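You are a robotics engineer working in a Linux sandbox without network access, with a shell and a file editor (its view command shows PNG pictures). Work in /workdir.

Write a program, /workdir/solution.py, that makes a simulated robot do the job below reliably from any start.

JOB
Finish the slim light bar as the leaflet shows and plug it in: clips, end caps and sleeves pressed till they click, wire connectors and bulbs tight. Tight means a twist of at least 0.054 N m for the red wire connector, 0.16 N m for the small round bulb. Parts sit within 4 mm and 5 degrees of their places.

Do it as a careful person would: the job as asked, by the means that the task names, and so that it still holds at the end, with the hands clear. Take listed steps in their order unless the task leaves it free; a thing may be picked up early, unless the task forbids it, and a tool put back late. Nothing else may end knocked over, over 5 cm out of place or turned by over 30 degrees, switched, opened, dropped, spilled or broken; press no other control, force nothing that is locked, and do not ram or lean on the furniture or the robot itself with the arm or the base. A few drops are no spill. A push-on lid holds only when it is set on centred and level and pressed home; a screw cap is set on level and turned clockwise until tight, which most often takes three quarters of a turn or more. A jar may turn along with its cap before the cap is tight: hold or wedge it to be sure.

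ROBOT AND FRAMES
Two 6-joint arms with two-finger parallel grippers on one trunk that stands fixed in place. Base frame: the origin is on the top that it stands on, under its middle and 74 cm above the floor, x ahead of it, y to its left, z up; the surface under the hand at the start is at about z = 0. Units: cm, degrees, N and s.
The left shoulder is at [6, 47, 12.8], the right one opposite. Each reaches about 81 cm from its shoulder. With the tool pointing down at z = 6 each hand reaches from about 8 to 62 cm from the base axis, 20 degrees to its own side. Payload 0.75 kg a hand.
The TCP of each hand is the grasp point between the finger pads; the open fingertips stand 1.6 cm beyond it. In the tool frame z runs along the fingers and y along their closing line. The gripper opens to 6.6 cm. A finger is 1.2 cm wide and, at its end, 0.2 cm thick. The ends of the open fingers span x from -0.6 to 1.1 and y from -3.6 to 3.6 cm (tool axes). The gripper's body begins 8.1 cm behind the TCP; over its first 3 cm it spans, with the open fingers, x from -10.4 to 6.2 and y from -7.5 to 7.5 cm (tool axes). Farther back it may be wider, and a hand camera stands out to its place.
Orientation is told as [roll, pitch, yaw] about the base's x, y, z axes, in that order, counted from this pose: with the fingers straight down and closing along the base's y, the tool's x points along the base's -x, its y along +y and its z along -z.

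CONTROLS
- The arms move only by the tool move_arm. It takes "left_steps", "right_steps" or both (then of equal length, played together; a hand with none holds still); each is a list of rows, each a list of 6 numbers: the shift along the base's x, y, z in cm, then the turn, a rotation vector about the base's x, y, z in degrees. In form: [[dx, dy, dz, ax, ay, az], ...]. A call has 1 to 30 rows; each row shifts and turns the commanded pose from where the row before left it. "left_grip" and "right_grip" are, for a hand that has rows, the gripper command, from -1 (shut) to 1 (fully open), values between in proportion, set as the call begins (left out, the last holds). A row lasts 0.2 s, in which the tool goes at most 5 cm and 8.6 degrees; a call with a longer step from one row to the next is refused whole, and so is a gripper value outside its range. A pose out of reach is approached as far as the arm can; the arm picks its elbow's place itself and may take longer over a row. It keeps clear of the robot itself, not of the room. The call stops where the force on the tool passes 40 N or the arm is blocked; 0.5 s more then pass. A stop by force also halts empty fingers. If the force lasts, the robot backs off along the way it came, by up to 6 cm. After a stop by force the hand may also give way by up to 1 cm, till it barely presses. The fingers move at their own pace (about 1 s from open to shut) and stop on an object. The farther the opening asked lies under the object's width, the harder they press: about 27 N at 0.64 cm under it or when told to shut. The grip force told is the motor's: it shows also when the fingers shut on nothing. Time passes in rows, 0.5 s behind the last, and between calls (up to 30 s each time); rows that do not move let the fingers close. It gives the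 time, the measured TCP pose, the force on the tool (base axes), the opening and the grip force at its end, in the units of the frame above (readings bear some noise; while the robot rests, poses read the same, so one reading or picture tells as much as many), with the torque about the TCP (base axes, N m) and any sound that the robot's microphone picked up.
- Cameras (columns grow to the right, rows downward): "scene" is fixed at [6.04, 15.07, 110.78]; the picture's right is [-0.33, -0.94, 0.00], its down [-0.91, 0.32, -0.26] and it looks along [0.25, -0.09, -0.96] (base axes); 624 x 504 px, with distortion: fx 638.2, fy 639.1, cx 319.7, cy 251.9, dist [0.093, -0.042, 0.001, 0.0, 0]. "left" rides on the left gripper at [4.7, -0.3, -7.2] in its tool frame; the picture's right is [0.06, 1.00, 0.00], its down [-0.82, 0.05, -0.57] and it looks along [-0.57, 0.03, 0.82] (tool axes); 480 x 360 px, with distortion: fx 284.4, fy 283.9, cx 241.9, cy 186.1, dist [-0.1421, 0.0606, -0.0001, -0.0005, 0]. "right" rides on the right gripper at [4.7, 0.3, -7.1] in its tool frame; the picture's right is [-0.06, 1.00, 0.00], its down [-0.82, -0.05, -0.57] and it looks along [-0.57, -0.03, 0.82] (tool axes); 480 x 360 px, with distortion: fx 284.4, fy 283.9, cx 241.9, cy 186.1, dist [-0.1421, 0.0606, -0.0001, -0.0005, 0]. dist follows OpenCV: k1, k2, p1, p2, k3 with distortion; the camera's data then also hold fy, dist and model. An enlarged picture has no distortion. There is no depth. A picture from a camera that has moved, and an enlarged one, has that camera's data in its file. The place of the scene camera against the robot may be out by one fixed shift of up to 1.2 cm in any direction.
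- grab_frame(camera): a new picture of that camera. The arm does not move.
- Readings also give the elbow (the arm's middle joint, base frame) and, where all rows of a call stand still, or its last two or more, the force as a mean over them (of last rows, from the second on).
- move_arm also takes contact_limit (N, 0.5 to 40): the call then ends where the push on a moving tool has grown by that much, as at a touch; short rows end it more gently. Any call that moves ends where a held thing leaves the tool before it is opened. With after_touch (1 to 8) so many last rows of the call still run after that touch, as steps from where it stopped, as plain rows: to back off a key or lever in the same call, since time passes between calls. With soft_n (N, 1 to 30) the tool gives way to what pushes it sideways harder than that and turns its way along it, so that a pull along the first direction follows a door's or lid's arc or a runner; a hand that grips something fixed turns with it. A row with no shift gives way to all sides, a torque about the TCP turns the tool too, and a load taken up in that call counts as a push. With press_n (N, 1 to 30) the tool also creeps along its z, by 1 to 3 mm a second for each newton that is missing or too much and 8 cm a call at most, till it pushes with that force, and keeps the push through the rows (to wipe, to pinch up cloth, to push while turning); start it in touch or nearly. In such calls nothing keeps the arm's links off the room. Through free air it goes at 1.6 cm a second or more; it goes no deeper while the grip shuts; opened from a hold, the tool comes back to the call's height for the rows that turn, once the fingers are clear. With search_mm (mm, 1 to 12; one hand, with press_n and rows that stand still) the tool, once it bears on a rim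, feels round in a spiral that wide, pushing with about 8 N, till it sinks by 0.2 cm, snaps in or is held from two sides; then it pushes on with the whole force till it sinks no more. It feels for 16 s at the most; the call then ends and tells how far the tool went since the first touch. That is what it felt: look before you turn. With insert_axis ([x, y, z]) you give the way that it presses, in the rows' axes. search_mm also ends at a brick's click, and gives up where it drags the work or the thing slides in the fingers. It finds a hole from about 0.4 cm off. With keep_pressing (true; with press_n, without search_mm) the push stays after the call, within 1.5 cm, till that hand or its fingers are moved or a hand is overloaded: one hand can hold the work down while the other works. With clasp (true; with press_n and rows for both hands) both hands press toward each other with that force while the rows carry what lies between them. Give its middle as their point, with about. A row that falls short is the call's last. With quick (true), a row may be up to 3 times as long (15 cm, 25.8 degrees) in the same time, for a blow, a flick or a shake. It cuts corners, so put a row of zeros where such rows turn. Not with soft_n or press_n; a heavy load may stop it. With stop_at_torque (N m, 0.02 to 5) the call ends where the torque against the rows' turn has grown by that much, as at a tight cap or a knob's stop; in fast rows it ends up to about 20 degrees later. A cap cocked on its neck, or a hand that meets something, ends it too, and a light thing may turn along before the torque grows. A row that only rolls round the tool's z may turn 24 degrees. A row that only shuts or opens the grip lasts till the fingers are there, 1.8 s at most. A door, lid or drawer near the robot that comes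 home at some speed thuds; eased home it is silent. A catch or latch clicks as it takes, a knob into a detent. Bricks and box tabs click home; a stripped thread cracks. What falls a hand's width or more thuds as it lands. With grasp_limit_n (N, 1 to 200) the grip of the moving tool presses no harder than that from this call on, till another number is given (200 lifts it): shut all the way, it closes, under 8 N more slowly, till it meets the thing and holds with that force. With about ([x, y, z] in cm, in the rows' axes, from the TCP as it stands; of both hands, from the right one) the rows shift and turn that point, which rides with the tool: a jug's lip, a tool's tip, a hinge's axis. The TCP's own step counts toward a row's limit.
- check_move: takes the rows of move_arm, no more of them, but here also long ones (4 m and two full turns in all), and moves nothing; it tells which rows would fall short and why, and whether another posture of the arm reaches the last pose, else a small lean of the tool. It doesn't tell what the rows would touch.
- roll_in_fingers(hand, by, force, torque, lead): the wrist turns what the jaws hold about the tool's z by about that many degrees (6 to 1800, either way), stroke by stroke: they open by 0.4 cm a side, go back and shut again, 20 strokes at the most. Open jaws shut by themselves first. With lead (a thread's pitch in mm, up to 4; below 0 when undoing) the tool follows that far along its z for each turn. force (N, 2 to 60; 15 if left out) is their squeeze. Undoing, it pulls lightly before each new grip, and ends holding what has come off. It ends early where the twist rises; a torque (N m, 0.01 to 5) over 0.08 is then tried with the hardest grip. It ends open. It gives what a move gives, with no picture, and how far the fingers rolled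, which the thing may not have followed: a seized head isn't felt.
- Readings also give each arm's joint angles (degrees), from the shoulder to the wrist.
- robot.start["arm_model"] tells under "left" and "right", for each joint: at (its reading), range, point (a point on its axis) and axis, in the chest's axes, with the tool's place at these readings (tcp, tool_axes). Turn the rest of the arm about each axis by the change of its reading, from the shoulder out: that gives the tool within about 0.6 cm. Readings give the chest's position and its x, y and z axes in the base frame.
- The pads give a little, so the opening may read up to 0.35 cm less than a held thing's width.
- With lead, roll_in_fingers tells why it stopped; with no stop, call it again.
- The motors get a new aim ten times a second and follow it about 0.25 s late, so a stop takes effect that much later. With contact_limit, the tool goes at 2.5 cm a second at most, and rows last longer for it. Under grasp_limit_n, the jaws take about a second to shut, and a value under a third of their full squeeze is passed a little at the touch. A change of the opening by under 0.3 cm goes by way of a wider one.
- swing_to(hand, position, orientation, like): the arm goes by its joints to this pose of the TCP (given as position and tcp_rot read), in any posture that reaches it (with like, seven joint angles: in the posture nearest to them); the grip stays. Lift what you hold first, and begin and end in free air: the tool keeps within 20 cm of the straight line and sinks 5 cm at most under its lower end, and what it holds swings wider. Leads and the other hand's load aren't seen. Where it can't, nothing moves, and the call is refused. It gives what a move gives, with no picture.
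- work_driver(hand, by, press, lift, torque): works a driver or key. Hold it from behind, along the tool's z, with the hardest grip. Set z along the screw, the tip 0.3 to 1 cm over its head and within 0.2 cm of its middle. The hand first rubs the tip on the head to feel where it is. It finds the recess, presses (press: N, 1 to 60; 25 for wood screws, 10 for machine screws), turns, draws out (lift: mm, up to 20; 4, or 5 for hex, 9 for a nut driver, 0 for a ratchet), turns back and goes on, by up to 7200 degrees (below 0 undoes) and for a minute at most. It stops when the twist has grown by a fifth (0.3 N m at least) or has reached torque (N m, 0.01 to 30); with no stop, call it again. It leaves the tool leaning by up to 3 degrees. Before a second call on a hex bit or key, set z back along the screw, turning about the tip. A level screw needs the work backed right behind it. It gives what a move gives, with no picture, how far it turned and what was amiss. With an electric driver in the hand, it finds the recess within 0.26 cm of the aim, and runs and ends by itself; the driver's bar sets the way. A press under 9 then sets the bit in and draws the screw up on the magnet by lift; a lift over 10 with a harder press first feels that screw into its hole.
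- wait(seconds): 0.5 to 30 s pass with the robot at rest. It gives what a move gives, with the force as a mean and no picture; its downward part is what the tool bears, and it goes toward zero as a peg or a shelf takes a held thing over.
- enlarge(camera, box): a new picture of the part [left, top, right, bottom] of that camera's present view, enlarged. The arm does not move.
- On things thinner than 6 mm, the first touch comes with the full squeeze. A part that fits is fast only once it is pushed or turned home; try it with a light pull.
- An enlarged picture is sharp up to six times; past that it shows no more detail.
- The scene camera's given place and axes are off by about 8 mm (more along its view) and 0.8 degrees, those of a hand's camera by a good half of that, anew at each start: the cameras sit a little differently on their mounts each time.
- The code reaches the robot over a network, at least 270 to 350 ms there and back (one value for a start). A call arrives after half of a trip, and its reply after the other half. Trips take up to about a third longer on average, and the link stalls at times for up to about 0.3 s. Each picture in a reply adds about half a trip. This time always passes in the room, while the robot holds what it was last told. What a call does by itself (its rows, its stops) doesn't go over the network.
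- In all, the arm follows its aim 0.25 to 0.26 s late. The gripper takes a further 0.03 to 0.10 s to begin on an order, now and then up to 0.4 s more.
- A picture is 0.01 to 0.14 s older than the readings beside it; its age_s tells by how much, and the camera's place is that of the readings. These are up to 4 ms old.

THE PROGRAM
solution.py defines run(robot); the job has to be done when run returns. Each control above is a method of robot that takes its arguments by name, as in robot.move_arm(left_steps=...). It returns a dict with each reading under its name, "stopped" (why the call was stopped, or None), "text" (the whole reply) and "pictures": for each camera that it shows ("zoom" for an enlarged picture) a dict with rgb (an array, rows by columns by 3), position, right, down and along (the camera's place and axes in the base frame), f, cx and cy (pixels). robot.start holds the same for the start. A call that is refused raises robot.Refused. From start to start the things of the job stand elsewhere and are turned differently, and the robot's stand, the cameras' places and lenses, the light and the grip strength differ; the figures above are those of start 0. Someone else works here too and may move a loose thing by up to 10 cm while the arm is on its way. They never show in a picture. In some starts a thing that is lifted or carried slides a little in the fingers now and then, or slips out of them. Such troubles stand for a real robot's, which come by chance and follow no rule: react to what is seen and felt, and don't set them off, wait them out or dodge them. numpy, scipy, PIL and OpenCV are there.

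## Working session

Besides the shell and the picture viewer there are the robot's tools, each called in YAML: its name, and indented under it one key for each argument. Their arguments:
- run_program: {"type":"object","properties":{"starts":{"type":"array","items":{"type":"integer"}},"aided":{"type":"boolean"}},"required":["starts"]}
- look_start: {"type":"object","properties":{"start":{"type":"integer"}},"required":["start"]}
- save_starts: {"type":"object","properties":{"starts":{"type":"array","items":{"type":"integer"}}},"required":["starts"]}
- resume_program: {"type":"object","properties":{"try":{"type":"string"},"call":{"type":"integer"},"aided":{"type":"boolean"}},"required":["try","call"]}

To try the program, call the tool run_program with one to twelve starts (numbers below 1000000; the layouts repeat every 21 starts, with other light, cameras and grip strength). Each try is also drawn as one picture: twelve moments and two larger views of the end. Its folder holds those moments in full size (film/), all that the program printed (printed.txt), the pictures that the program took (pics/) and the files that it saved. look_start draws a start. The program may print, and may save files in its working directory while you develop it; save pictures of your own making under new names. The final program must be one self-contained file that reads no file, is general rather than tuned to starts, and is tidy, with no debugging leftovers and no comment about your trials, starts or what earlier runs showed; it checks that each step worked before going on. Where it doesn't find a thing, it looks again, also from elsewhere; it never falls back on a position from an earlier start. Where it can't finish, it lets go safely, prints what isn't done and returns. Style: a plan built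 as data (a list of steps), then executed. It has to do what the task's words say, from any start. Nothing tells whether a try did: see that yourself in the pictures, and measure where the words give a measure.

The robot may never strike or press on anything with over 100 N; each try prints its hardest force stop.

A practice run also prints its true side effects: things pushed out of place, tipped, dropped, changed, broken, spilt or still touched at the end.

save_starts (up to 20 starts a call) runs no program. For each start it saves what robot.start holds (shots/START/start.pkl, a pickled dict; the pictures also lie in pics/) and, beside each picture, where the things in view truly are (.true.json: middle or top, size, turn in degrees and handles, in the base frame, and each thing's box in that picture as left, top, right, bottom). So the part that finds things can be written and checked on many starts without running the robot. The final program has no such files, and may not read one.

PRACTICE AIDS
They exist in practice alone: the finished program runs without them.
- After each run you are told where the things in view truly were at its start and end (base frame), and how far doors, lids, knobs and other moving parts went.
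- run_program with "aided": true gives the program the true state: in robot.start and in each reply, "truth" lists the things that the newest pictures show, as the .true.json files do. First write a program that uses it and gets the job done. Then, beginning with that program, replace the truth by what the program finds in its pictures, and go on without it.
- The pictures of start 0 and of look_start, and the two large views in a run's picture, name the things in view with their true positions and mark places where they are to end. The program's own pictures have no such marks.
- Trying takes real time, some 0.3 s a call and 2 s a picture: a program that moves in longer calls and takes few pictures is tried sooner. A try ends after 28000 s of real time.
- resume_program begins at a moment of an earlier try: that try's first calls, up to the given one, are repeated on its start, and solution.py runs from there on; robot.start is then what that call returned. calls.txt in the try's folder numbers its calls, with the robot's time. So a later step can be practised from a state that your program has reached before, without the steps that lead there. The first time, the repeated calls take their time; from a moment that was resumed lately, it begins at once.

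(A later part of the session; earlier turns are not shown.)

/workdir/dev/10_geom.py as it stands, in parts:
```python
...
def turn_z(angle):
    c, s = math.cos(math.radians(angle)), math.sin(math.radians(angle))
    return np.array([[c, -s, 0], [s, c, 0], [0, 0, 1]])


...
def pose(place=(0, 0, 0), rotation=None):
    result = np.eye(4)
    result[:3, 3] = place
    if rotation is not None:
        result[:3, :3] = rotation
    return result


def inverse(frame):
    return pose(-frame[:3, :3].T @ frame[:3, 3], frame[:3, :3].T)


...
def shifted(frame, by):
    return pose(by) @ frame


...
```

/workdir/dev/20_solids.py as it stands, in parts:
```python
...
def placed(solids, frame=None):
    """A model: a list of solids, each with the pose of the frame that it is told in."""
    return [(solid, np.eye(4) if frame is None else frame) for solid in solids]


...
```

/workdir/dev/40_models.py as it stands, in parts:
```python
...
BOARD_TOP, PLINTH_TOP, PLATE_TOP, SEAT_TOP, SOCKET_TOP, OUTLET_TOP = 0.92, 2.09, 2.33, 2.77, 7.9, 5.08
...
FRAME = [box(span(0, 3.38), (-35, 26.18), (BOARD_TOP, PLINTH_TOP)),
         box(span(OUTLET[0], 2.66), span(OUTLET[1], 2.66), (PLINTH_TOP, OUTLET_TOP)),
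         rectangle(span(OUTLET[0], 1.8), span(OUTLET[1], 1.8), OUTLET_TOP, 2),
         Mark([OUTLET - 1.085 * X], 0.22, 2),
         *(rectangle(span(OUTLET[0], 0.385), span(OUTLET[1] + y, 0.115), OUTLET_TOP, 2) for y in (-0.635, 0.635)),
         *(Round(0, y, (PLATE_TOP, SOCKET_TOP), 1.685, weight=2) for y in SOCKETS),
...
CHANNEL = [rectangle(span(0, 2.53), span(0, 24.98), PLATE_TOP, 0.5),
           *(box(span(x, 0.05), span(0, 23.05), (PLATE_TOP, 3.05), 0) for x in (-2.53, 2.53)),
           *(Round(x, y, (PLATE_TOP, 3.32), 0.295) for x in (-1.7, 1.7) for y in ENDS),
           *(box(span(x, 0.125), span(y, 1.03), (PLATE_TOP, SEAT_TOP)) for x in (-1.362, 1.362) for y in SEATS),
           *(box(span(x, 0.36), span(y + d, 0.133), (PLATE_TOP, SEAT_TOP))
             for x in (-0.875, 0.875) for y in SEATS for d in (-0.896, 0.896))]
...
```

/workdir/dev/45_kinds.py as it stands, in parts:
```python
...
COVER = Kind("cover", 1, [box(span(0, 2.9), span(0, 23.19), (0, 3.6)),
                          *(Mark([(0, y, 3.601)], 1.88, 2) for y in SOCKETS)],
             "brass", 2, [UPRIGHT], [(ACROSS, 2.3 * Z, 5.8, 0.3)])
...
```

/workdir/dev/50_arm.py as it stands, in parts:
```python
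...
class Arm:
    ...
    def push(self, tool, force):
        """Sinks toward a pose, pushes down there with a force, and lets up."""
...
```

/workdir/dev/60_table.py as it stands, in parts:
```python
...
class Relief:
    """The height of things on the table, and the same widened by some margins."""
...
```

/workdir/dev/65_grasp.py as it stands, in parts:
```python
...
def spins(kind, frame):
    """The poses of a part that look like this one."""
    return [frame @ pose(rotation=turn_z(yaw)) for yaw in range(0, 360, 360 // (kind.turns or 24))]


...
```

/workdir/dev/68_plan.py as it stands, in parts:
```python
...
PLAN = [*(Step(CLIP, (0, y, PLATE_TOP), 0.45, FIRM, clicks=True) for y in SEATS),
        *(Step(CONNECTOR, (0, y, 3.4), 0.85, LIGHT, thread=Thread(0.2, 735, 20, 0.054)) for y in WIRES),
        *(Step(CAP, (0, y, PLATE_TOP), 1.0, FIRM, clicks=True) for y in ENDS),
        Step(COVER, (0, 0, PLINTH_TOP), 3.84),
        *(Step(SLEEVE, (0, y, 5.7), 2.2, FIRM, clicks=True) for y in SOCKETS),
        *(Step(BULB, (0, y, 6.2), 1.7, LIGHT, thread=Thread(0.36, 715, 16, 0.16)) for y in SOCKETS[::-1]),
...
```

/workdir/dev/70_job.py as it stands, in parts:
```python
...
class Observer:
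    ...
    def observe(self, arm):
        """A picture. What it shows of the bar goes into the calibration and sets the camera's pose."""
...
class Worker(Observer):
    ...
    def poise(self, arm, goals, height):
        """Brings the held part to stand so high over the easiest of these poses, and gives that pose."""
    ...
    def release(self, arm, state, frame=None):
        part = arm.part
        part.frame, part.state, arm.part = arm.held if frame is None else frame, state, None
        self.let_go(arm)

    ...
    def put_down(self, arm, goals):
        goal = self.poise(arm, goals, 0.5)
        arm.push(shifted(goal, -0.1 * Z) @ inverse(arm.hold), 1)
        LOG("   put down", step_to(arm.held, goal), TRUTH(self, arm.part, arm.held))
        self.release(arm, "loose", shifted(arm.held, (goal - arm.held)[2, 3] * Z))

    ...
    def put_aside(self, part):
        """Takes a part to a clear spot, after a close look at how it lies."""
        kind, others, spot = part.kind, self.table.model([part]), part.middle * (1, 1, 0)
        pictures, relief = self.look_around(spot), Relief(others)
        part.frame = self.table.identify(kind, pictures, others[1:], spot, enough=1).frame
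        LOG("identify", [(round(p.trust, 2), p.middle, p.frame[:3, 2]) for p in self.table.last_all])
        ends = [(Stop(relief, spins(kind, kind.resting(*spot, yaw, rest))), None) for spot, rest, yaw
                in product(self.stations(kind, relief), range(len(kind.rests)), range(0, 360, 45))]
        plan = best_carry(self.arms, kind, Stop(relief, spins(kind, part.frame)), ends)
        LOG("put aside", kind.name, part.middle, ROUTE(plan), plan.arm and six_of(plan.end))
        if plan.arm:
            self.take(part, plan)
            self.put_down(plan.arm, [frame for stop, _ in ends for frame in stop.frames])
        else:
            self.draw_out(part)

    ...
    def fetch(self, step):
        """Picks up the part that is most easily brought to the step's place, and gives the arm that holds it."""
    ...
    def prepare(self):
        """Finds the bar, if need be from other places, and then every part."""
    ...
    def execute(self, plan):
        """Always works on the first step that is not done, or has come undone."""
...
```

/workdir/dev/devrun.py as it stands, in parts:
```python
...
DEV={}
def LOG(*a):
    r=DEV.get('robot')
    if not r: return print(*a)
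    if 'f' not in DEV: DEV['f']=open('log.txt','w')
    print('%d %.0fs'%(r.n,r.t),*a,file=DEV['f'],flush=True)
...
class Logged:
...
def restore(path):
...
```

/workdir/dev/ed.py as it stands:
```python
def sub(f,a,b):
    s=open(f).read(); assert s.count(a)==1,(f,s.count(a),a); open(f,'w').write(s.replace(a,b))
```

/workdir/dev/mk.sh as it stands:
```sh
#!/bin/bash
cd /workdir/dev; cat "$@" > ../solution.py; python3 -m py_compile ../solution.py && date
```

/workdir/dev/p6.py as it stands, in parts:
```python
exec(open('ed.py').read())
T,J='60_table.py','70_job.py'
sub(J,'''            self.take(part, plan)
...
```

resume_program:
  try: "064_start20"
  call: 58
  aided: true

```text
start 20: the program ran to its end; ended at 252 s after 26 calls; force stops 0; side effects: none; picture: runs/066_start20/film.png
truly, at the start (base frame, cm): brass cover middle [16.6, 5.9, 2.4], turned -109.0 degrees; yellow cord clip middle [19.7, 44.2, 1.0], turned -93.0 degrees; red wire connector middle [15.3, 33.2, 1.2], turned 118.0 degrees; black end cap middle [47.0, 45.1, 2.5], turned -144.0 degrees; yellow cord clip middle [49.0, 22.3, 1.9], turned 60.0 degrees; red wire connector middle [41.7, 11.6, 2.1], turned -158.0 degrees; black end cap middle [53.2, -32.3, 2.3], turned 42.0 degrees; brass sleeve middle [45.8, 3.1, 2.0], turned -90.0 degrees; small round bulb middle [45.8, 35.6, 4.9], turned -90.0 degrees; brass sleeve middle [45.8, -5.2, 2.0], turned -90.0 degrees; small round bulb middle [64.5, 44.9, 4.0], turned 83.0 degrees; brass sleeve middle [45.8, -13.5, 2.0], turned -90.0 degrees; small round bulb middle [64.8, 33.9, 4.0], turned -52.0 degrees; brass sleeve middle [45.8, -21.8, 2.0], turned -90.0 degrees; small round bulb middle [47.5, 13.4,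 4.9], turned 57.0 degrees; light bar plug middle [23.6, -22.9, 1.7], turned 180.0 degrees
truly, at the end (base frame, cm): brass cover middle [16.6, 5.9, 2.4], turned -109.0 degrees; yellow cord clip middle [19.7, 44.2, 1.0], turned -93.0 degrees; red wire connector middle [15.3, 33.2, 1.2], turned 118.0 degrees; black end cap middle [47.0, 45.1, 2.5], turned -144.0 degrees; black end cap middle [53.2, -32.3, 2.3], turned 42.0 degrees; brass sleeve middle [45.8, 3.1, 2.0], turned -90.0 degrees; small round bulb middle [45.8, 35.6, 4.9], turned -90.0 degrees; brass sleeve middle [45.8, -5.2, 2.0], turned -90.0 degrees; small round bulb middle [64.5, 44.9, 4.0], turned 83.0 degrees; brass sleeve middle [45.8, -13.5, 2.0], turned -90.0 degrees; small round bulb middle [64.8, 33.9, 4.0], turned -52.0 degrees; brass sleeve middle [45.8, -21.8, 2.0], turned -90.0 degrees; small round bulb middle [24.7, -6.9, 3.1], turned -2.0 degrees; light bar plug middle [23.6, -22.9, 1.7], turned 180.0 degrees; slim light bar middle [35.8, 4.1, 4.4], turned -90.0 degrees; light bar kit board middle [36.3, 6.5, 1.2], turned -90.0 degrees
```

```bash
cd /workdir/dev; grep -v -E "  bar |follow|identify" ../runs/066_start20/log.txt | cut -c1-200
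```

```text
36 195s put aside bulb [6.01 7.   3.28] L55d(12) [ -9.01 -20.89   2.34 -88.54  36.68 109.34]
39 218s    sight 0.53 [ -1.51  -0.01   0.07  -1.01   1.98 -16.65] true-est [-1.02  1.78  0.71] yaw 73.0/125.3 tilt 103.0/73.0
41 221s    sight 0.56 [ 0.14  0.01 -0.09  1.42 -0.43  1.33] true-est [-1.07  1.79  0.71] yaw 73.0/124.0 tilt 103.0/71.5
44 230s    gripped 5.15 32.5 [-0.08 -0.    0.09 -0.09  0.08 -0.16]
46 232s    feel narrow 0.50 wide 0.58 [-0.06 -0.17  0.6   1.23 -6.41 -0.71]
46 232s    feel 0.50/49/2.8 [ 0.38 -0.03  0.01  0.24  1.55  0.36] true-est [-0.71  2.31  0.65] yaw 42.0/126.0 tilt 100.0/73.0
46 232s poise 0.9 [-15.33 -20.89   2.34 -30.52  73.69  37.69]
48 238s    feel narrow 0.37 wide 0.41 [-0.45 -0.05  0.54  0.38 -7.6  -0.2 ]
48 238s    feel 0.37/37/0.4 [-0.03 -0.03  0.01  0.19 -0.4  -0.07] true-est [1.   2.25 0.21] yaw -1.0/43.6 tilt 85.0/77.7
50 242s    feel 0.39/38/0.1 [-0.01  0.    0.02 -0.   -0.18  0.  ] true-est [1.01 2.29 0.19] yaw -1.0/47.0 tilt 85.0/77.8
52 244s    feel 0.39/38/0.2 [-0.02  0.    0.02 -0.01 -0.28  0.01] true-est [0.95 2.31 0.12] yaw -1.0/44.3 tilt 85.0/77.6
53 248s    put down [ 0.06 -0.1   0.07 -0.19  0.13  0.28] true-est [0.95 2.34 0.18] yaw -1.0/45.1 tilt 84.0/78.2
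55 251s END real 84
```

```bash
cd /workdir/dev; cat > p7.py <<'E'
exec(open('ed.py').read())
T,J='60_table.py','70_job.py'
sub(J,'''            self.put_down(plan.arm, [frame for stop, _ in ends for frame in stop.frames])
''','''            self.put_down(plan.arm, [frame for stop, _ in ends for frame in stop.frames])
            part.state = "lost"  # it is found anew when its turn comes
''')
E
python3 p7.py; cat > e26.py <<'E'
def run(robot):
    robot=Logged(robot); DEV['t0']=time.time()
    w=restore('/workdir/runs/056_start82/cp_6.pkl'); w.table.ledge=Relief(placed([FRAME[0], *CHANNEL]))
    global BEGIN
    def BEGIN(w,step,n): LOG('STEP',step,n)
    DEV['limit']=time.time()+330
    try:
        step=PLAN[6]; arm=w.fetch(step)
        goal=w.poise(arm,spins(COVER,pose((0.5,0.1,PLINTH_TOP),turn_z(0.5))),4.1)
        arm.push(shifted(goal,3.2*Z)@inverse(arm.hold),0)
        w.release(arm,'lost'); LOG('DROPPED')
        w.execute(PLAN[:7])
    except (Trouble,TimeoutError) as e: print('not done',repr(e))
    LOG('END real %.0f'%(time.time()-DEV['t0']))
E
./mk.sh [0-9]*.py devrun.py e26.py; grep "checkpoint 6" ../runs/056_start82/log.txt
```

```text
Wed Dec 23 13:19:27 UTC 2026
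347 897s checkpoint 6 call 347
```

```bash
cd /workdir/dev; cat > e26.py <<'E'
def run(robot):
    robot=Logged(robot); DEV['t0']=time.time()
    global BEGIN
    def BEGIN(w,step,n): LOG('STEP',step,n,'real %.0f'%(time.time()-DEV['t0']))
    DEV['limit']=time.time()+800
    off,yaw,h={'78':((0.5,0.1),0.5,3.2),'80':((-1.6,0),0,6.3),'81':((0,1.2),0,4.3),'82':((0.2,0),3,6.3)}[os.getcwd()[-2:]]
    w=Worker(robot)
    try:
        w.prepare()
        if off[1]>1: w.execute(PLAN[4:5])
        step=PLAN[6]; arm=w.fetch(step)
        goal=w.poise(arm,spins(COVER,pose((*off,PLINTH_TOP),turn_z(yaw))),max(h,4.1)+0.3)
        arm.push(shifted(goal,h*Z)@inverse(arm.hold),0)
        part=arm.part; w.release(arm,'lost'); w.observe(arm); LOG('DROPPED',[t for t in robot.truth if 'cover' in t['name']])
        DEV['limit']=time.time()+420
        w.execute(PLAN[6:7])
    except (Trouble,TimeoutError) as e: print('not done',repr(e))
    LOG('END real %.0f'%(time.time()-DEV['t0']))
E
./mk.sh [0-9]*.py devrun.py e26.py
```

```text
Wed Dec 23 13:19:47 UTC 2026
```

run_program:
  starts: [78,80,81,82]
  aided: true

```text
start 78: the program ran to its end; ended at 350 s after 125 calls; force stops 0; side effects: none; picture: runs/067_start78/film.png
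truly, at the start (base frame, cm): brass cover middle [26.0, 0.5, 2.7], turned 92.0 degrees; yellow cord clip middle [21.8, 37.1, 1.9], turned -96.0 degrees; red wire connector middle [16.4, 31.2, 1.2], turned 136.0 degrees; black end cap middle [46.1, 48.5, 1.8], turned -127.0 degrees; yellow cord clip middle [30.3, 31.0, 1.9], turned -90.0 degrees; red wire connector middle [45.6, 33.7, 2.1], turned -6.0 degrees; black end cap middle [47.7, -35.6, 2.7], turned -92.0 degrees; brass sleeve middle [43.9, -0.8, 2.0], turned -179.0 degrees; small round bulb middle [36.6, 37.5, 4.9], turned 158.0 degrees; brass sleeve middle [46.8, -9.7, 2.0], turned 64.0 degrees; small round bulb middle [45.8, 22.3, 4.9], turned -90.0 degrees; brass sleeve middle [45.8, -18.5, 2.0], turned -90.0 degrees; small round bulb middle [45.8, 14.0, 4.9], turned -90.0 degrees; brass sleeve middle [34.1, -37.3, 1.8], turned 59.0 degrees; small round bulb middle [58.2, 28.7, 4.0], turned 77.0 degrees; light bar plug middle [23.6, -27.9, 1.7], turned 180.0 degrees
truly, at the end (base frame, cm): brass cover middle [35.9, 3.4, 3.9], turned 90.0 degrees; red wire connector middle [16.4, 31.2, 1.2], turned 136.0 degrees; black end cap middle [46.1, 48.5, 1.8], turned -127.0 degrees; yellow cord clip middle [30.3, 31.0, 1.9], turned -90.0 degrees; red wire connector middle [45.6, 33.7, 2.1], turned -6.0 degrees; black end cap middle [47.7, -35.6, 2.7], turned -92.0 degrees; brass sleeve middle [43.9, -0.8, 2.0], turned -179.0 degrees; small round bulb middle [36.6, 37.5, 4.9], turned 158.0 degrees; brass sleeve middle [46.8, -9.7, 2.0], turned 64.0 degrees; small round bulb middle [45.8, 22.3, 4.9], turned -90.0 degrees; brass sleeve middle [45.8, -18.5, 2.0], turned -90.0 degrees; small round bulb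 middle [45.8, 14.0, 4.9], turned -90.0 degrees; brass sleeve middle [34.1, -37.3, 1.8], turned 59.0 degrees; small round bulb middle [58.2, 28.7, 4.0], turned 77.0 degrees; light bar plug middle [23.6, -27.9, 1.7], turned 180.0 degrees; slim light bar middle [35.8, -0.9, 4.4], turned -90.0 degrees

start 80: the program ran to its end; ended at 142 s after 43 calls; force stops 0; side effects: none; picture: runs/067_start80/film.png
truly, at the start (base frame, cm): brass cover middle [25.8, -6.5, 2.7], turned -90.0 degrees; yellow cord clip middle [23.0, 22.9, 1.9], turned -90.0 degrees; red wire connector middle [17.5, -7.0, 1.2], turned -97.0 degrees; black end cap middle [44.2, 17.7, 2.7], turned -88.0 degrees; yellow cord clip middle [30.3, 21.0, 1.9], turned -90.0 degrees; red wire connector middle [37.2, 30.3, 1.2], turned 92.0 degrees; black end cap middle [58.0, -50.1, 1.8], turned 149.0 degrees; brass sleeve middle [45.8, -11.9, 2.0], turned -90.0 degrees; small round bulb middle [37.2, 36.0, 4.0], turned 94.0 degrees; brass sleeve middle [45.8, -20.2, 2.0], turned -90.0 degrees; small round bulb middle [58.4, 28.2, 4.0], turned -123.0 degrees; brass sleeve middle [45.8, -28.5, 2.0], turned -90.0 degrees; small round bulb middle [48.7, 6.1, 4.9], turned -70.0 degrees; brass sleeve middle [47.3, -50.9, 1.1], turned 152.0 degrees; small round bulb middle [45.8, -4.3, 4.9], turned -90.0 degrees; light bar plug middle [23.6, -37.9, 1.7], turned 180.0 degrees
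truly, at the end (base frame, cm): brass cover middle [25.8, -6.6, 2.7], turned -90.0 degrees; yellow cord clip middle [23.0, 22.9, 1.9], turned -90.0 degrees; red wire connector middle [17.5, -7.0, 1.2], turned -97.0 degrees; black end cap middle [44.2, 17.7, 2.7], turned -88.0 degrees; yellow cord clip middle [30.3, 21.0, 1.9], turned -90.0 degrees; red wire connector middle [37.2, 30.3, 1.2], turned 92.0 degrees; black end cap middle [58.0, -50.1, 1.8], turned 149.0 degrees; brass sleeve middle [45.8, -11.9, 2.0], turned -90.0 degrees; small round bulb middle [37.2, 36.0, 4.0], turned 94.0 degrees; brass sleeve middle [45.8, -20.2, 2.0], turned -90.0 degrees; small round bulb middle [58.4, 28.2, 4.0], turned -123.0 degrees; brass sleeve middle [45.8, -28.5, 2.0], turned -90.0 degrees; small round bulb middle [48.7, 6.1, 4.9], turned -70.0 degrees; brass sleeve middle [47.3, -50.9, 1.1], turned 152.0 degrees; small round bulb middle [45.8, -4.3, 4.9], turned -90.0 degrees; light bar plug middle [23.6, -37.9, 1.7], turned 180.0 degrees
not done Trouble('the right arm did not finish a move: stopped in row 7 (right hand): the held thing left the tool; the commanded pose is now the measured one')

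start 81: the program ran to its end; ended at 387 s after 150 calls; force stops 0; side effects: none; picture: runs/067_start81/film.png
truly, at the start (base frame, cm): brass cover middle [19.9, -2.3, 2.6], turned 71.0 degrees; black end cap middle [37.7, 32.5, 2.7], turned 98.0 degrees; yellow cord clip middle [32.4, 27.7, 1.9], turned -176.0 degrees; red wire connector middle [57.8, 24.3, 1.2], turned -114.0 degrees; black end cap middle [53.1, -32.8, 2.4], turned -106.0 degrees; brass sleeve middle [45.8, -6.9, 2.0], turned -90.0 degrees; brass sleeve middle [45.8, -15.2, 2.0], turned -90.0 degrees; brass sleeve middle [45.8, -23.5, 2.0], turned -90.0 degrees; small round bulb middle [45.8, 9.0, 4.9], turned -90.0 degrees; brass sleeve middle [45.8, -31.8, 2.0], turned -90.0 degrees; small round bulb middle [45.8, 0.7, 4.9], turned -90.0 degrees; light bar plug middle [23.6, -32.9, 1.7], turned 180.0 degrees; light bar kit board middle [36.3, -3.5, 1.2], turned -90.0 degrees; slim light bar middle [35.8, -5.9, 4.4], turned -90.0 degrees; light bar cord middle [29.2, -34.4, 1.6]; light bar leaflet middle [64.1, -4.3, 13.3], turned -88.0 degrees
truly, at the end (base frame, cm): brass cover middle [35.8, -1.5, 3.9], turned 90.0 degrees; yellow cord clip middle [22.4, 27.5, 1.9], turned -121.0 degrees; red wire connector middle [13.6, 30.3, 1.2], turned 128.0 degrees; black end cap middle [35.8, 22.7, 4.1], turned 90.0 degrees; yellow cord clip middle [32.4, 27.7, 1.9], turned -176.0 degrees; red wire connector middle [57.8, 24.3, 1.2], turned -114.0 degrees; black end cap middle [53.1, -32.8, 2.4], turned -106.0 degrees; brass sleeve middle [45.8, -6.9, 2.0], turned -90.0 degrees; small round bulb middle [27.6, 41.1, 4.0], turned -42.0 degrees; brass sleeve middle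 [45.8, -15.2, 2.0], turned -90.0 degrees; small round bulb middle [49.6, 32.6, 4.9], turned 171.0 degrees; brass sleeve middle [45.8, -23.5, 2.0], turned -90.0 degrees; small round bulb middle [45.8, 9.0, 4.9], turned -90.0 degrees; brass sleeve middle [45.8, -31.8, 2.0], turned -90.0 degrees; small round bulb middle [45.8, 0.7, 4.9], turned -90.0 degrees; light bar plug middle [23.6, -32.9, 1.7], turned 180.0 degrees

start 82: the program ran to its end; ended at 353 s after 124 calls; force stops 0; side effects: none; picture: runs/067_start82/film.png
truly, at the start (base frame, cm): brass cover middle [25.8, -1.5, 2.7], turned -90.0 degrees; red wire connector middle [19.0, 40.6, 1.2], turned 169.0 degrees; black end cap middle [27.1, 40.3, 1.8], turned 123.0 degrees; yellow cord clip middle [30.3, 26.0, 1.9], turned -90.0 degrees; black end cap middle [48.5, -42.1, 2.5], turned 152.0 degrees; brass sleeve middle [45.8, -6.9, 2.0], turned -90.0 degrees; small round bulb middle [40.8, 39.4, 4.0], turned -87.0 degrees; brass sleeve middle [49.1, -14.2, 2.0], turned 89.0 degrees; small round bulb middle [56.8, 38.0, 4.0], turned 89.0 degrees; brass sleeve middle [45.8, -23.5, 2.0], turned -90.0 degrees; small round bulb middle [49.0, 9.1, 4.9], turned -36.0 degrees; brass sleeve middle [45.8, -31.8, 2.0], turned -90.0 degrees; small round bulb middle [45.8, 0.7, 4.9], turned -90.0 degrees; light bar plug middle [23.6, -32.9, 1.7], turned 180.0 degrees; light bar kit board middle [36.3, -3.5, 1.2], turned -90.0 degrees; slim light bar middle [35.8, -5.9, 4.4], turned -90.0 degrees
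truly, at the end (base frame, cm): brass cover middle [35.8, -1.5, 3.9], turned -90.0 degrees; yellow cord clip middle [18.8, 26.6, 1.2], turned -88.0 degrees; red wire connector middle [19.0, 40.6, 1.2], turned 169.0 degrees; black end cap middle [27.1, 40.3, 1.8], turned 123.0 degrees; yellow cord clip middle [30.3, 26.0, 1.9], turned -90.0 degrees; red wire connector middle [34.3, 42.5, 1.2], turned 121.0 degrees; black end cap middle [48.5, -42.1, 2.5], turned 152.0 degrees; brass sleeve middle [45.8, -6.9, 2.0], turned -90.0 degrees; small round bulb middle [40.8, 39.4, 4.0], turned -87.0 degrees; brass sleeve middle [49.1, -14.2, 2.0], turned 89.0 degrees; small round bulb middle [56.8, 38.0, 4.0], turned 89.0 degrees; brass sleeve middle [45.8, -23.5, 2.0], turned -90.0 degrees; small round bulb middle [49.0, 9.1, 4.9], turned -36.0 degrees; brass sleeve middle [45.8, -31.8, 2.0], turned -90.0 degrees; small round bulb middle [45.8, 0.7, 4.9], turned -90.0 degrees; light bar plug middle [23.6, -32.9, 1.7], turned 180.0 degrees
```

```bash
cd /workdir/runs; for d in 067_*; do echo == $d; sed -n '/DROPPED/,$p' $d/log.txt | grep -v -E "  bar |follow|stock" | cut -c1-260 | head -24; done
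```

```text
== 067_start78
46 136s DROPPED [{'name': 'brass cover', 'centre': [35.8, 3.5, 6.0], 'size': [46.4, 5.8, 3.6], 'yaw': 90.0, 'tilt': 22, 'foot_top_z': [3.2, 8.7]}]
46 136s STEP the cover at 0 cm along the bar 0 real 217
102 289s seek all [(array([-0.02, -0.  ,  5.9 ]), np.float64(0.77)), (array([-0.03,  0.01,  5.91]), np.float64(0.74)), (array([-0.02, -0.  ,  5.87]), np.float64(0.73)), (array([ 0.6 , -0.18,  3.91]), np.float64(0.37)), (array([-0.  , -0.24,  4.2 ]), np.float64
102 289s route cover [-0.02 -0.    5.9 ] L5d(7)
106 315s    sight 0.86 [ 0.01  0.    0.07 -0.01 -0.27  0.  ] true-est [ 0.02 -0.    0.03] yaw 90.0/-179.6 tilt 22.0/20.7
108 318s    sight 0.82 [ 0.01 -0.01 -0.02 -0.   -0.07 -0.02] true-est [0.01 0.01 0.04] yaw 90.0/-179.6 tilt 22.0/20.7
111 327s    gripped 5.74 30.1 [ 0.17 -0.08  0.41 -0.34 -0.14  0.24]
113 329s    feel narrow 0.77 wide 0.78 [ 0.02  0.02 -0.02 -0.26  0.32 -0.06]
113 329s    feel 0.77/139/0.3 [ 0.02  0.01 -0.02 -0.17  0.34 -0.08] true-est [-0.02  0.01  0.01] yaw 90.0/-179.6 tilt 21.0/20.8
113 329s poise 0.4 [  0.     0.     2.09   0.     0.   180.  ]
115 334s    feel 0.81/145/0.6 [-0.01 -0.02  0.01  0.49 -0.42  0.14] true-est [-0.04 -0.   -0.07] yaw 90.0/179.9 tilt 1.0/0.6
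117 337s    feel 0.81/145/0.3 [ 0.01 -0.01  0.    0.26  0.09 -0.04] true-est [ 0.04  0.04 -0.01] yaw 90.0/-180.0 tilt 0.0/0.4
119 339s    feel 0.81/144/0.1 [-0.   -0.01 -0.    0.11 -0.02 -0.02] true-est [ 0.02 -0.05 -0.07] yaw 90.0/-179.9 tilt 0.0/0.3
119 339s poised [-0.02  0.04  4.08 -0.08 -0.26  0.12] [-56.53  33.16  66.55   0.47  73.01  37.33]
121 343s    feel 0.82/146/0.0 [-0.01  0.   -0.   -0.01 -0.05 -0.  ] true-est [ 0.05 -0.04  0.01] yaw 90.0/-180.0 tilt 0.0/0.3
121 343s set on [ 0.05 -0.07  3.   -0.3  -0.1   0.02] true-est [ 0.05 -0.04  0.01] yaw 90.0/-180.0 tilt 0.0/0.3
123 345s    settled [('0.86/113', array([ 0.06, -0.02,  0.01, -0.12,  0.09, -0.09])), ('0.86/113', array([ 0.06, -0.01,  0.02, -0.11,  0.07, -0.09])), ('0.38/69', array([-0.  ,  0.02,  1.89, -1.33, -0.48, -0.26]))] true-est [ 0.04 -0.08 -0.  ] yaw 90.0/179.9 t
125 350s END real 397
== 067_start80
== 067_start81
73 187s DROPPED [{'name': 'brass cover', 'centre': [35.8, -0.4, 6.9], 'size': [46.4, 5.8, 3.6], 'yaw': 90.0, 'tilt': 2, 'foot_top_z': [4.4, 9.5]}]
73 187s STEP the cover at 0 cm along the bar 0 real 262
129 339s seek all [(array([0.14, 1.02, 6.96]), np.float64(0.84)), (array([0.14, 1.02, 6.94]), np.float64(0.82)), (array([0.14, 1.04, 6.92]), np.float64(0.7)), (array([0.24, 0.15, 3.89]), np.float64(0.25)), (array([ 0.88, -0.92,  2.81]), np.float64(0.18)), (arr
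129 339s route cover [0.14 1.02 6.96] R0(2)
131 354s    sight 0.88 [-0.19  0.08  0.01  0.34  3.19  0.1 ] true-est [-0.05  0.01 -0.07] yaw 90.0/-0.1 tilt 2.0/1.9
133 357s    sight 0.84 [ 0.   -0.04  0.   -0.37 -0.03 -0.02] true-est [-0.05  0.04 -0.08] yaw 90.0/-0.1 tilt 2.0/1.6
136 365s    gripped 5.76 33.0 [ 0.01 -0.04  0.13  0.06 -0.13  0.08]
138 367s    feel narrow 0.80 wide 0.80 [-0.05 -0.03 -0.    0.45 -0.41 -0.09]
138 367s    feel 0.80/144/0.5 [-0.05 -0.02 -0.01  0.32 -0.38 -0.08] true-est [-0.06 -0.03 -0.07] yaw 90.0/-0.4 tilt 2.0/1.9
138 367s poise 0.3 [0.   0.   2.09 0.   0.   0.  ]
140 371s    feel 0.82/148/0.1 [ 0.01 -0.    0.    0.09 -0.06  0.06] true-est [0.01 0.01 0.01] yaw 90.0/0.0 tilt 1.0/0.6
142 374s    feel 0.84/150/0.1 [-0.   -0.   -0.    0.1  -0.05  0.01] true-est [-0.04  0.    0.01] yaw 90.0/-0.0 tilt 1.0/0.2
144 376s    feel 0.85/153/0.1 [-0.   -0.   -0.    0.07 -0.01 -0.02] true-est [ 0.05  0.   -0.04] yaw 90.0/0.0 tilt 1.0/0.3
144 376s poised [ 0.06 -0.    4.25 -0.01 -0.31  0.03] [ 56.21  44.4   46.68  -0.07  91.52 -33.96]
146 380s    feel 0.85/152/0.2 [-0.01  0.   -0.   -0.12  0.04 -0.04] true-est [ 0.04 -0.04  0.01] yaw 90.0/0.0 tilt 1.0/0.2
146 380s set on [-0.04  0.05  3.    0.15  0.13  0.03] true-est [ 0.04 -0.04  0.01] yaw 90.0/0.0 tilt 1.0/0.2
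148 383s    settled [('0.84/129', array([ 0.  ,  0.02,  0.  , -0.1 , -0.7 , -0.04])), ('0.86/125', array([-0.07, -0.07,  0.04, -0.01,  0.71,  0.  ])), ('0.82/127', array([-0.01,  0.01,  0.02, -0.16, -0.55, -0.05]))] true-est [ 0.04  0.07 -0.03] yaw 90.0/0.0 ti
150 387s END real 449
== 067_start82
48 145s DROPPED [{'name': 'brass cover', 'centre': [35.9, -1.5, 6.3], 'size': [46.4, 5.8, 3.6], 'yaw': -88.0, 'tilt': 0, 'foot_top_z': [4.5, 8.1]}]
48 145s STEP the cover at 0 cm along the bar 0 real 209
103 302s seek all [(array([0.13, 0.  , 6.3 ]), np.float64(0.81)), (array([ 0.13, -0.01,  6.32]), np.float64(0.79)), (array([0.26, 0.08, 6.21]), np.float64(0.76)), (array([0.4 , 0.21, 5.93]), np.float64(0.55)), (array([  1.31, -10.17,   2.74]), np.float64(0.32)
103 302s route cover [0.13 0.   6.3 ] R0(1)
105 317s    sight 0.83 [-0.01 -0.    0.04 -0.07 -0.09  0.02] true-est [-0.02 -0.   -0.04] yaw -88.0/2.3 tilt 0.0/0.9
107 321s    sight 0.83 [-0.    0.03 -0.02  0.03  0.13  0.03] true-est [-0.02 -0.03 -0.02] yaw -88.0/2.4 tilt 0.0/0.8
110 329s    gripped 5.79 25.0 [-0.04 -0.12 -0.06 -0.27  0.21 -0.05]
112 331s    feel narrow 0.83 wide 0.83 [-0.   -0.01 -0.06  0.05 -0.2  -0.05]
112 331s    feel 0.83/145/0.6 [-0.   -0.01 -0.06  0.03 -0.2  -0.05] true-est [-0.01  0.02 -0.03] yaw -88.0/2.4 tilt 1.0/0.8
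112 331s poise 0.2 [0.   0.   2.09 0.   0.   0.  ]
114 335s    feel 0.81/141/0.1 [-0.    0.    0.   -0.04  0.04  0.01] true-est [ 0.02  0.03 -0.02] yaw -90.0/-0.0 tilt 1.0/0.2
116 339s    feel 0.81/142/0.0 [ 0.   -0.   -0.    0.03 -0.    0.01] true-est [-0.05  0.01 -0.05] yaw -90.0/-0.0 tilt 1.0/0.1
118 342s    feel 0.81/141/0.0 [-0.   -0.   -0.   -0.   -0.   -0.01] true-est [ 0.06  0.04 -0.01] yaw -90.0/-0.0 tilt 1.0/0.1
118 342s poised [ 0.04  0.07  4.22  0.06 -0.01 -0.03] [ 56.93  42.35  50.96   0.5   86.67 -34.  ]
120 346s    feel 0.81/141/0.1 [-0.01  0.   -0.   -0.03  0.01 -0.01] true-est [-0.03  0.02 -0.03] yaw -90.0/-0.0 tilt 1.0/0.2
120 346s set on [ 0.02 -0.02  2.74 -0.08  0.19 -0.01] true-est [-0.03  0.02 -0.03] yaw -90.0/-0.0 tilt 1.0/0.2
122 348s    settled [('0.80/127', array([ 0.05, -0.02, -0.  , -0.07,  0.  ,  0.03])), ('0.79/127', array([ 0.04, -0.02,  0.  , -0.09,  0.12,  0.03])), ('0.79/126', array([ 0.04, -0.02,  0.01, -0.11,  0.1 ,  0.03]))] true-est [-0.05  0.01  0.01] yaw -90.0/0.0 t
124 353s END real 374
```

```bash
cd /workdir/dev; python3 strip.py; awk 'length>120' ../solution.py; grep -n -E "LOG|SHOW|BEGIN|TRUTH|last_all|\.last\b" ../solution.py; mkdir -p bak9; cp [0-9]*.py devrun.py ../solution.py bak9/; diff bak8/solution.py ../solution.py | grep -E "^>" | cut -c3-
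```

```text
unused arg eye hides
unused arg margin hides
unused arg eye edges
undefined []
1987 lines; long: []
        self.ledge = Relief(placed([FRAME[0], *CHANNEL]))
    def propped(self, kind, frame):
        """A resting pose, with the screw of a lying bulb raised as far as the bar under it needs."""
        if kind is BULB and frame[2, 2] < 0.7:
            globe, screw = kind.solids[:2]
            while frame[2, 2] > -0.4 and self.ledge.headroom(carry(frame, screw.skin), 0.8) < -0.25:
                frame = frame @ pose(globe.centre, turn(3 * X)) @ pose(-globe.centre)
        return frame

    def leeway(self, kind, frame):
        """A basis for how a part may lie off this resting pose: more if it lies across an edge or is held up."""
        step = max(self.floors.height(foot, 0.4).max(), foot[:, 2].min() - 0.3) > self.floors.height(foot).min()
        turns = (min(tilt, 1.5), tilt, 2) if kind is COVER else (tilt, tilt, 8 if kind.turns or lying else 0.01)
        spread = np.diag([0.4, 0.4, 0.3 if step else 0.07, *turns])
    def judge(self, kind, pictures, others, guess):
                        self.leeway(kind, guess), others, count=1)
    def identify(self, kind, pictures, others, spot, enough=0.55):
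        """The best fit of a part near this spot, trying its ways to lie till one is trusted enough."""
        pictures, parts = best_views(pictures, kind, place + kind.middle, others), []
            guesses = [slide(pictures, kind, self.propped(kind, kind.resting(*place, yaw, rest))) for yaw in yaws]
                if rank < (2 if upright else 3) or 0.3 < max(part.trust for part in parts) < enough:
                    parts.append(self.judge(kind, pictures, others, guess))
        if kind is COVER and wanted and all(part.trust < 0.55 for part in found):  # it may have dropped on the bar
            views = best_views(pictures, kind, kind.middle, others)
            found += [self.judge(kind, views, others, pose((PLINTH_TOP + h) * Z)) for h in (0, 1, 2.2, 3.2)]
def best_views(pictures, kind, middle, others):
    """The nearest few pictures that would show a part there."""
    showing = [picture for picture in pictures if kind is COVER or picture.sees(middle, others)]
    return sorted(showing, key=lambda picture: length(picture.camera[:3, 3] - middle))[:6 if kind is COVER else 3]


    def take_stock(self):
        """Checks that the loose parts are still where they were, and looks for those that are not."""
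        pictures = self.look_over()
        for kind in KINDS:
            for part in self.table.of(kind, "loose"):
                others = self.table.model([part])[1:]
                views = best_views(pictures, kind, part.middle, others)
                if views and self.table.judge(kind, views, others, part.frame).trust < 0.3:
                    part.state = "lost"
        for kind in KINDS:
            self.seek(kind)

def covers(frame):
    """Whether a cover in this pose is down on the bar."""
    rise = carry(frame, COVER.points)[:, 2].max() - COVER.points[:, 2].max() - PLINTH_TOP
    return abs(rise) < 0.45 and length(frame[:2, 3]) < 1


    def stations(self, kind, relief):
        """Where a part may be put down for a while: the best clear, level spot between the arms."""
        if kind in (COVER, PLUG):  # the one is too long for that, and the other's cord keeps it beside the outlet
            return [(-11, y, BOARD_TOP) for y in (-26, -21) if kind is PLUG]
        return [spots[i] for i in np.argsort(cost) if level[i] and room[i]][:1]
        spots = self.stations(kind, relief)
        upright = [kind.resting(*spot, yaw) for spot in spots for yaw in range(0, 180, 30 if kind.turns else 180)
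                   if kind is not PLUG]
                for spot in self.stations(part.kind, relief)]
        if not plan.arm or part.kind is PLUG:
            raise Trouble(f"no way was found to take the {part.kind.name}")
    def take(self, part, plan):
        part.frame = plan.start
        self.pick(plan.arm, part, plan.grasp)
        self.feel(plan.arm)
        plan.arm.shunned.pop()

    def put_aside(self, part):
        """Takes a part to a clear spot, after a close look at how it lies."""
        kind, others, spot = part.kind, self.table.model([part]), part.middle * (1, 1, 0)
        pictures, relief = self.look_around(spot), Relief(others)
        part.frame = self.table.identify(kind, pictures, others[1:], spot, enough=1).frame
        ends = [(Stop(relief, spins(kind, kind.resting(*spot, yaw, rest))), None) for spot, rest, yaw
                in product(self.stations(kind, relief), range(len(kind.rests)), range(0, 360, 45))]
        plan = best_carry(self.arms, kind, Stop(relief, spins(kind, part.frame)), ends)
        if plan.arm:
            self.take(part, plan)
            self.put_down(plan.arm, [frame for stop, _ in ends for frame in stop.frames])
            part.state = "lost"  # it is found anew when its turn comes
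        else:
            self.draw_out(part)

    def in_the_way(self, kind, frame, margin):
        """The loose parts of other kinds that, however they lie, may come this near to a part in this pose."""
        room = Relief(moved(kind.model, frame))
        return [part for part in self.table.parts if part.state == "loose" and part.kind not in (kind, COVER)
                and room.height(part.middle, part.kind.radius + margin)]

    def make_way(self, part, step):
        """Frees a part for which no route was found. The cover and the plug stay, and their neighbour goes."""
        if part.kind not in (COVER, PLUG):
            return self.draw_out(part)
        ends = (part.frame, pose(step.place))
        near = [(length(other.middle - carry(end, part.kind.middle)), other)
                for end in ends for other in self.in_the_way(part.kind, end, 4)]
        if not near:
            raise Trouble(f"no way was found to bring the {part.kind.name} to its place")
        self.put_aside(min(near, key=lambda item: item[0])[1])

            on_the_spot = [part for part in routes if length((part.middle - step.place)[:2]) <= kind.radius + 1]
            part = min(on_the_spot or routes, key=lambda part: routes[part].cost)
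                self.make_way(part, step)
            self.take(part, first)
            if covers(frame):
    def perform(self, step, failures):
        if step.kind is COVER or failures > 1:
            self.take_stock()
        for part in self.table.of(COVER, "loose") if step.kind is COVER else []:
            if covers(part.frame):  # it slid home when it left the fingers
                self.fitted[step], part.state, part.frame = part, "fitted", pose(step.place)
            for part in self.in_the_way(step.kind, pose(step.place), 0.3 + min(failures, 2)):
                self.put_aside(part)
            trouble = self.attempt(self.perform, step, tries[step])
```

run_program:
  starts: [209,203,220,233]

```text
start 209: the program ran to its end; ended at 1739 s after 768 calls; force stops 0; side effects: none; picture: runs/068_start209/film.png
truly, at the start (base frame, cm): brass cover middle [16.6, 5.9, 2.4], turned -109.0 degrees; yellow cord clip middle [19.7, 44.2, 1.0], turned -93.0 degrees; red wire connector middle [15.3, 33.2, 1.2], turned 118.0 degrees; black end cap middle [47.0, 45.1, 2.5], turned -144.0 degrees; yellow cord clip middle [49.0, 22.3, 1.9], turned 60.0 degrees; red wire connector middle [41.7, 11.6, 2.1], turned -158.0 degrees; black end cap middle [53.2, -32.4, 2.3], turned 42.0 degrees; brass sleeve middle [45.8, 3.1, 2.0], turned -90.0 degrees; small round bulb middle [45.8, 35.6, 4.9], turned -90.0 degrees; brass sleeve middle [45.8, -5.2, 2.0], turned -90.0 degrees; small round bulb middle [64.5, 44.9, 4.0], turned 83.0 degrees; brass sleeve middle [45.8, -13.5, 2.0], turned -90.0 degrees; small round bulb middle [64.8, 33.8, 4.0], turned -52.0 degrees; brass sleeve middle [45.8, -21.8, 2.0], turned -90.0 degrees; small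 round bulb middle [47.5, 13.4, 4.9], turned 57.0 degrees; light bar plug middle [23.6, -22.9, 1.7], turned 180.0 degrees
truly, at the end (base frame, cm): brass cover middle [35.8, 8.6, 3.9], turned -90.0 degrees; black end cap middle [35.8, 32.7, 4.1], turned -90.0 degrees; black end cap middle [35.8, -15.6, 4.1], turned 90.0 degrees; brass sleeve middle [35.8, 25.8, 6.9], turned 120.0 degrees; small round bulb middle [35.8, -8.7, 9.4], turned -151.0 degrees; brass sleeve middle [35.8, 14.3, 6.9], turned -90.0 degrees; small round bulb middle [35.8, 2.8, 9.4], turned 23.0 degrees; brass sleeve middle [35.8, -8.7, 6.9], turned -90.0 degrees; small round bulb middle [35.8, 25.8, 9.4], turned -52.0 degrees; brass sleeve middle [35.8, 2.8, 6.9], turned -60.0 degrees; small round bulb middle [35.8, 14.3, 9.4], turned 42.0 degrees; light bar plug middle [36.2, -23.2, 6.0], turned 90.0 degrees; light bar cord middle [34.8, -23.4, 7.2]; yellow t-shirt middle [30.0, -47.8, 3.5], its own corners (two of the hem, then the upper outer ends) [[27.3, -43.6, 0.1], [31.0, -47.6, 0.1], [27.3, -59.1, 0.1], [26.4, -50.8, 0.1]], the middle of its top edge [27.9, -51.0, 5.9], 16% lying open; light bar kit board middle [36.3, 6.5, 1.2], turned -90.0 degrees; slim light bar middle [35.8, 4.2, 4.4], turned -90.0 degrees
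Tight: the connector at 12 cm along the bar, at 0.10 N m.
Tight: the connector at -12 cm along the bar, at 0.17 N m.
Tight: the bulb at -17 cm along the bar, at 0.29 N m.
Tight: the bulb at -6 cm along the bar, at 0.60 N m.
Tight: the bulb at 6 cm along the bar, at 0.23 N m.
Tight: the bulb at 17 cm along the bar, at 0.61 N m.
Mishap: the plug did not go home.
The light bar is assembled and plugged in.

start 203: the program ran to its end; ended at 1755 s after 741 calls; force stops 2, the hardest at 40 N; side effects: none; picture: runs/068_start203/film.png
truly, at the start (base frame, cm): brass cover middle [25.8, 3.5, 2.7], turned -90.0 degrees; yellow cord clip middle [19.3, 34.2, 1.2], turned -66.0 degrees; red wire connector middle [16.0, 18.5, 1.2], turned 136.0 degrees; black end cap middle [50.4, 37.6, 2.7], turned 1.0 degrees; yellow cord clip middle [30.3, 31.0, 1.9], turned -90.0 degrees; red wire connector middle [53.2, 26.1, 1.2], turned 130.0 degrees; black end cap middle [14.0, -34.1, 1.8], turned 35.0 degrees; brass sleeve middle [48.9, -1.8, 2.0], turned 95.0 degrees; brass sleeve middle [45.8, -10.2, 2.0], turned -90.0 degrees; small round bulb middle [45.8, 22.3, 4.9], turned -90.0 degrees; brass sleeve middle [49.0, -19.5, 2.0], turned 23.0 degrees; small round bulb middle [42.9, 34.8, 4.9], turned 90.0 degrees; small round bulb middle [47.8, 9.1, 4.9], turned 27.0 degrees; light bar plug middle [23.6, -27.9, 1.7], turned 180.0 degrees; slim light bar middle [35.8, -0.9, 4.4], turned -90.0 degrees; light bar cord middle [29.2, -29.4, 1.6]
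truly, at the end (base frame, cm): brass cover middle [35.7, 3.5, 3.9], turned -90.0 degrees; black end cap middle [35.7, 27.6, 4.1], turned -90.0 degrees; black end cap middle [35.7, -20.7, 4.1], turned 90.0 degrees; brass sleeve middle [35.7, 9.2, 6.9], turned 85.0 degrees; small round bulb middle [35.7, 20.7, 9.4], turned 124.0 degrees; brass sleeve middle [35.7, -13.8, 6.9], turned -90.0 degrees; small round bulb middle [35.7, -13.8, 9.4], turned -135.0 degrees; brass sleeve middle [35.7, -2.3, 6.9], turned 38.0 degrees; small round bulb middle [35.7, 9.2, 9.4], turned 46.0 degrees; brass sleeve middle [35.7, 20.7, 6.9], turned -135.0 degrees; small round bulb middle [35.7, -2.3, 9.4], turned -2.0 degrees; light bar plug middle [36.1, -28.3, 6.0], turned 90.0 degrees; light bar cord middle [34.7, -28.5, 7.2]; slim light bar middle [35.7, -0.9, 4.4], turned -90.0 degrees; yellow t-shirt middle [30.0, -52.8, 3.5], its own corners (two of the hem, then the upper outer ends) [[27.4, -48.6, 0.1], [31.1, -52.6, 0.1], [27.3, -64.1, 0.1], [26.4, -55.8, 0.1]], the middle of its top edge [27.9, -56.0, 5.9], 16% lying open; light bar kit board middle [36.3, 1.5, 1.2], turned -90.0 degrees
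Mishap: the clip is not where it was.
Tight: the connector at 12 cm along the bar, at 0.12 N m.
Tight: the connector at -12 cm along the bar, at 0.14 N m.
Tight: the bulb at -17 cm along the bar, at 0.38 N m.
Tight: the bulb at -6 cm along the bar, at 0.34 N m.
Tight: the bulb at 6 cm along the bar, at 0.40 N m.
Tight: the bulb at 17 cm along the bar, at 0.42 N m.
The light bar is assembled and plugged in.

start 220: the program ran to its end; ended at 1659 s after 711 calls; force stops 0; side effects: none; picture: runs/068_start220/film.png
truly, at the start (base frame, cm): brass cover middle [25.8, 3.5, 2.7], turned -90.0 degrees; red wire connector middle [11.3, 16.5, 1.2], turned -177.0 degrees; black end cap middle [47.6, 39.1, 2.7], turned -117.0 degrees; yellow cord clip middle [30.3, 31.0, 1.9], turned -90.0 degrees; red wire connector middle [41.4, 28.1, 2.1], turned 78.0 degrees; brass sleeve middle [45.8, -1.9, 2.0], turned -90.0 degrees; small round bulb middle [50.6, 32.4, 4.9], turned -65.0 degrees; brass sleeve middle [45.8, -10.2, 2.0], turned -90.0 degrees; small round bulb middle [36.2, 37.7, 4.9], turned -63.0 degrees; brass sleeve middle [45.8, -18.5, 2.0], turned -90.0 degrees; small round bulb middle [26.5, 37.0, 4.9], turned -92.0 degrees; brass sleeve middle [45.8, -26.8, 2.0], turned -90.0 degrees; small round bulb middle [45.8, 5.7, 4.9], turned -90.0 degrees; light bar plug middle [23.6, -27.9, 1.7], turned 180.0 degrees; light bar cord middle [29.2, -29.4, 1.6]; light bar kit board middle [36.3, 1.5, 1.2], turned -90.0 degrees
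truly, at the end (base frame, cm): brass cover middle [35.8, 3.6, 3.9], turned -90.0 degrees; black end cap middle [35.7, 27.7, 4.1], turned 90.0 degrees; black end cap middle [35.8, -20.6, 4.1], turned 90.0 degrees; brass sleeve middle [35.8, -13.7, 6.9], turned -90.0 degrees; small round bulb middle [35.8, 9.3, 9.4], turned -110.0 degrees; brass sleeve middle [35.8, 20.8, 6.9], turned -180.0 degrees; small round bulb middle [35.8, -2.2, 9.4], turned -122.0 degrees; brass sleeve middle [35.8, -2.2, 6.9], turned -60.0 degrees; small round bulb middle [35.8, 20.8, 9.4], turned -121.0 degrees; brass sleeve middle [35.8, 9.3, 6.9], turned -60.0 degrees; small round bulb middle [35.8, -13.7, 9.4], turned -119.0 degrees; light bar plug middle [36.2, -28.3, 6.0], turned 90.0 degrees; light bar cord middle [34.7, -28.4, 7.3]; slim light bar middle [35.8, -0.9, 4.4], turned -90.0 degrees; light bar kit board middle [36.3, 1.5, 1.2], turned -90.0 degrees; yellow t-shirt middle [30.0, -52.8, 3.5], its own corners (two of the hem, then the upper outer ends) [[27.4, -48.6, 0.1], [31.1, -52.6, 0.1], [27.3, -64.1, 0.1], [26.4, -55.8, 0.1]], the middle of its top edge [27.9, -56.0, 5.8], 16% lying open
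Tight: the connector at 12 cm along the bar, at 0.11 N m.
Tight: the connector at -12 cm along the bar, at 0.21 N m.
Tight: the bulb at -17 cm along the bar, at 0.35 N m.
Tight: the bulb at -6 cm along the bar, at 0.26 N m.
Tight: the bulb at 6 cm along the bar, at 0.27 N m.
Tight: the bulb at 17 cm along the bar, at 0.38 N m.
The light bar is assembled and plugged in.

start 233: the program ran to its end; ended at 2281 s after 1015 calls; force stops 0; side effects: none; picture: runs/068_start233/film.png
truly, at the start (base frame, cm): brass cover middle [25.8, -6.5, 2.7], turned -90.0 degrees; yellow cord clip middle [24.8, 21.0, 1.9], turned -90.0 degrees; red wire connector middle [19.8, 21.9, 1.2], turned -58.0 degrees; black end cap middle [52.0, 28.1, 2.5], turned 124.0 degrees; yellow cord clip middle [30.3, 21.0, 1.9], turned -90.0 degrees; red wire connector middle [45.0, 26.3, 2.1], turned -136.0 degrees; black end cap middle [50.4, -47.7, 2.4], turned -138.0 degrees; brass sleeve middle [45.8, -11.9, 2.0], turned -90.0 degrees; small round bulb middle [52.2, 37.0, 4.0], turned -130.0 degrees; brass sleeve middle [48.3, -20.3, 2.0], turned -157.0 degrees; small round bulb middle [39.0, 35.0, 4.0], turned 20.0 degrees; brass sleeve middle [45.8, -28.5, 2.0], turned -90.0 degrees; small round bulb middle [47.7, 9.8, 4.9], turned -9.0 degrees; brass sleeve middle [45.8, -36.8, 2.0], turned -90.0 degrees; small round bulb middle [45.8, -4.3, 4.9], turned -90.0 degrees; light bar plug middle [23.6, -37.9, 1.7], turned 180.0 degrees
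truly, at the end (base frame, cm): brass cover middle [35.8, -6.5, 3.9], turned -90.0 degrees; black end cap middle [35.8, 17.7, 4.1], turned 90.0 degrees; black end cap middle [35.9, -30.6, 4.1], turned -90.0 degrees; brass sleeve middle [35.9, -23.7, 6.9], turned -74.0 degrees; small round bulb middle [35.9, -0.7, 9.4], turned 171.0 degrees; brass sleeve middle [35.8, 10.8, 6.9], turned -141.0 degrees; small round bulb middle [35.8, 10.8, 9.4], turned -23.0 degrees; brass sleeve middle [35.9, -0.7, 6.9], turned -60.0 degrees; small round bulb middle [35.9, -12.2, 9.4], turned -24.0 degrees; brass sleeve middle [35.9, -12.2, 6.9], turned -60.0 degrees; small round bulb middle [35.9, -23.7, 9.4], turned -90.0 degrees; light bar plug middle [36.3, -38.3, 6.0], turned 90.0 degrees; light bar cord middle [34.6, -38.3, 7.5]; slim light bar middle [35.9, -10.9, 4.4], turned -90.0 degrees; light bar kit board middle [36.3, -8.5, 1.2], turned -90.0 degrees
Tight: the connector at 12 cm along the bar, at 0.21 N m.
Tight: the connector at -12 cm along the bar, at 0.14 N m.
Tight: the bulb at -17 cm along the bar, at 0.45 N m.
Tight: the bulb at -6 cm along the bar, at 0.41 N m.
Tight: the bulb at 6 cm along the bar, at 0.32 N m.
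Tight: the bulb at 17 cm along the bar, at 0.30 N m.
Mishap: the plug did not go home.
Mishap: the plug lies badly in the fingers.
Mishap: the plug did not go home.
Mishap: the plug is not where it was.
The light bar is assembled and plugged in.
```

```bash
cd /workdir; cmp solution.py dev/bak9/solution.py && echo same; ls runs | tail -5
```

```text
same
068_start203
068_start209
068_start220
068_start233
tmp
```

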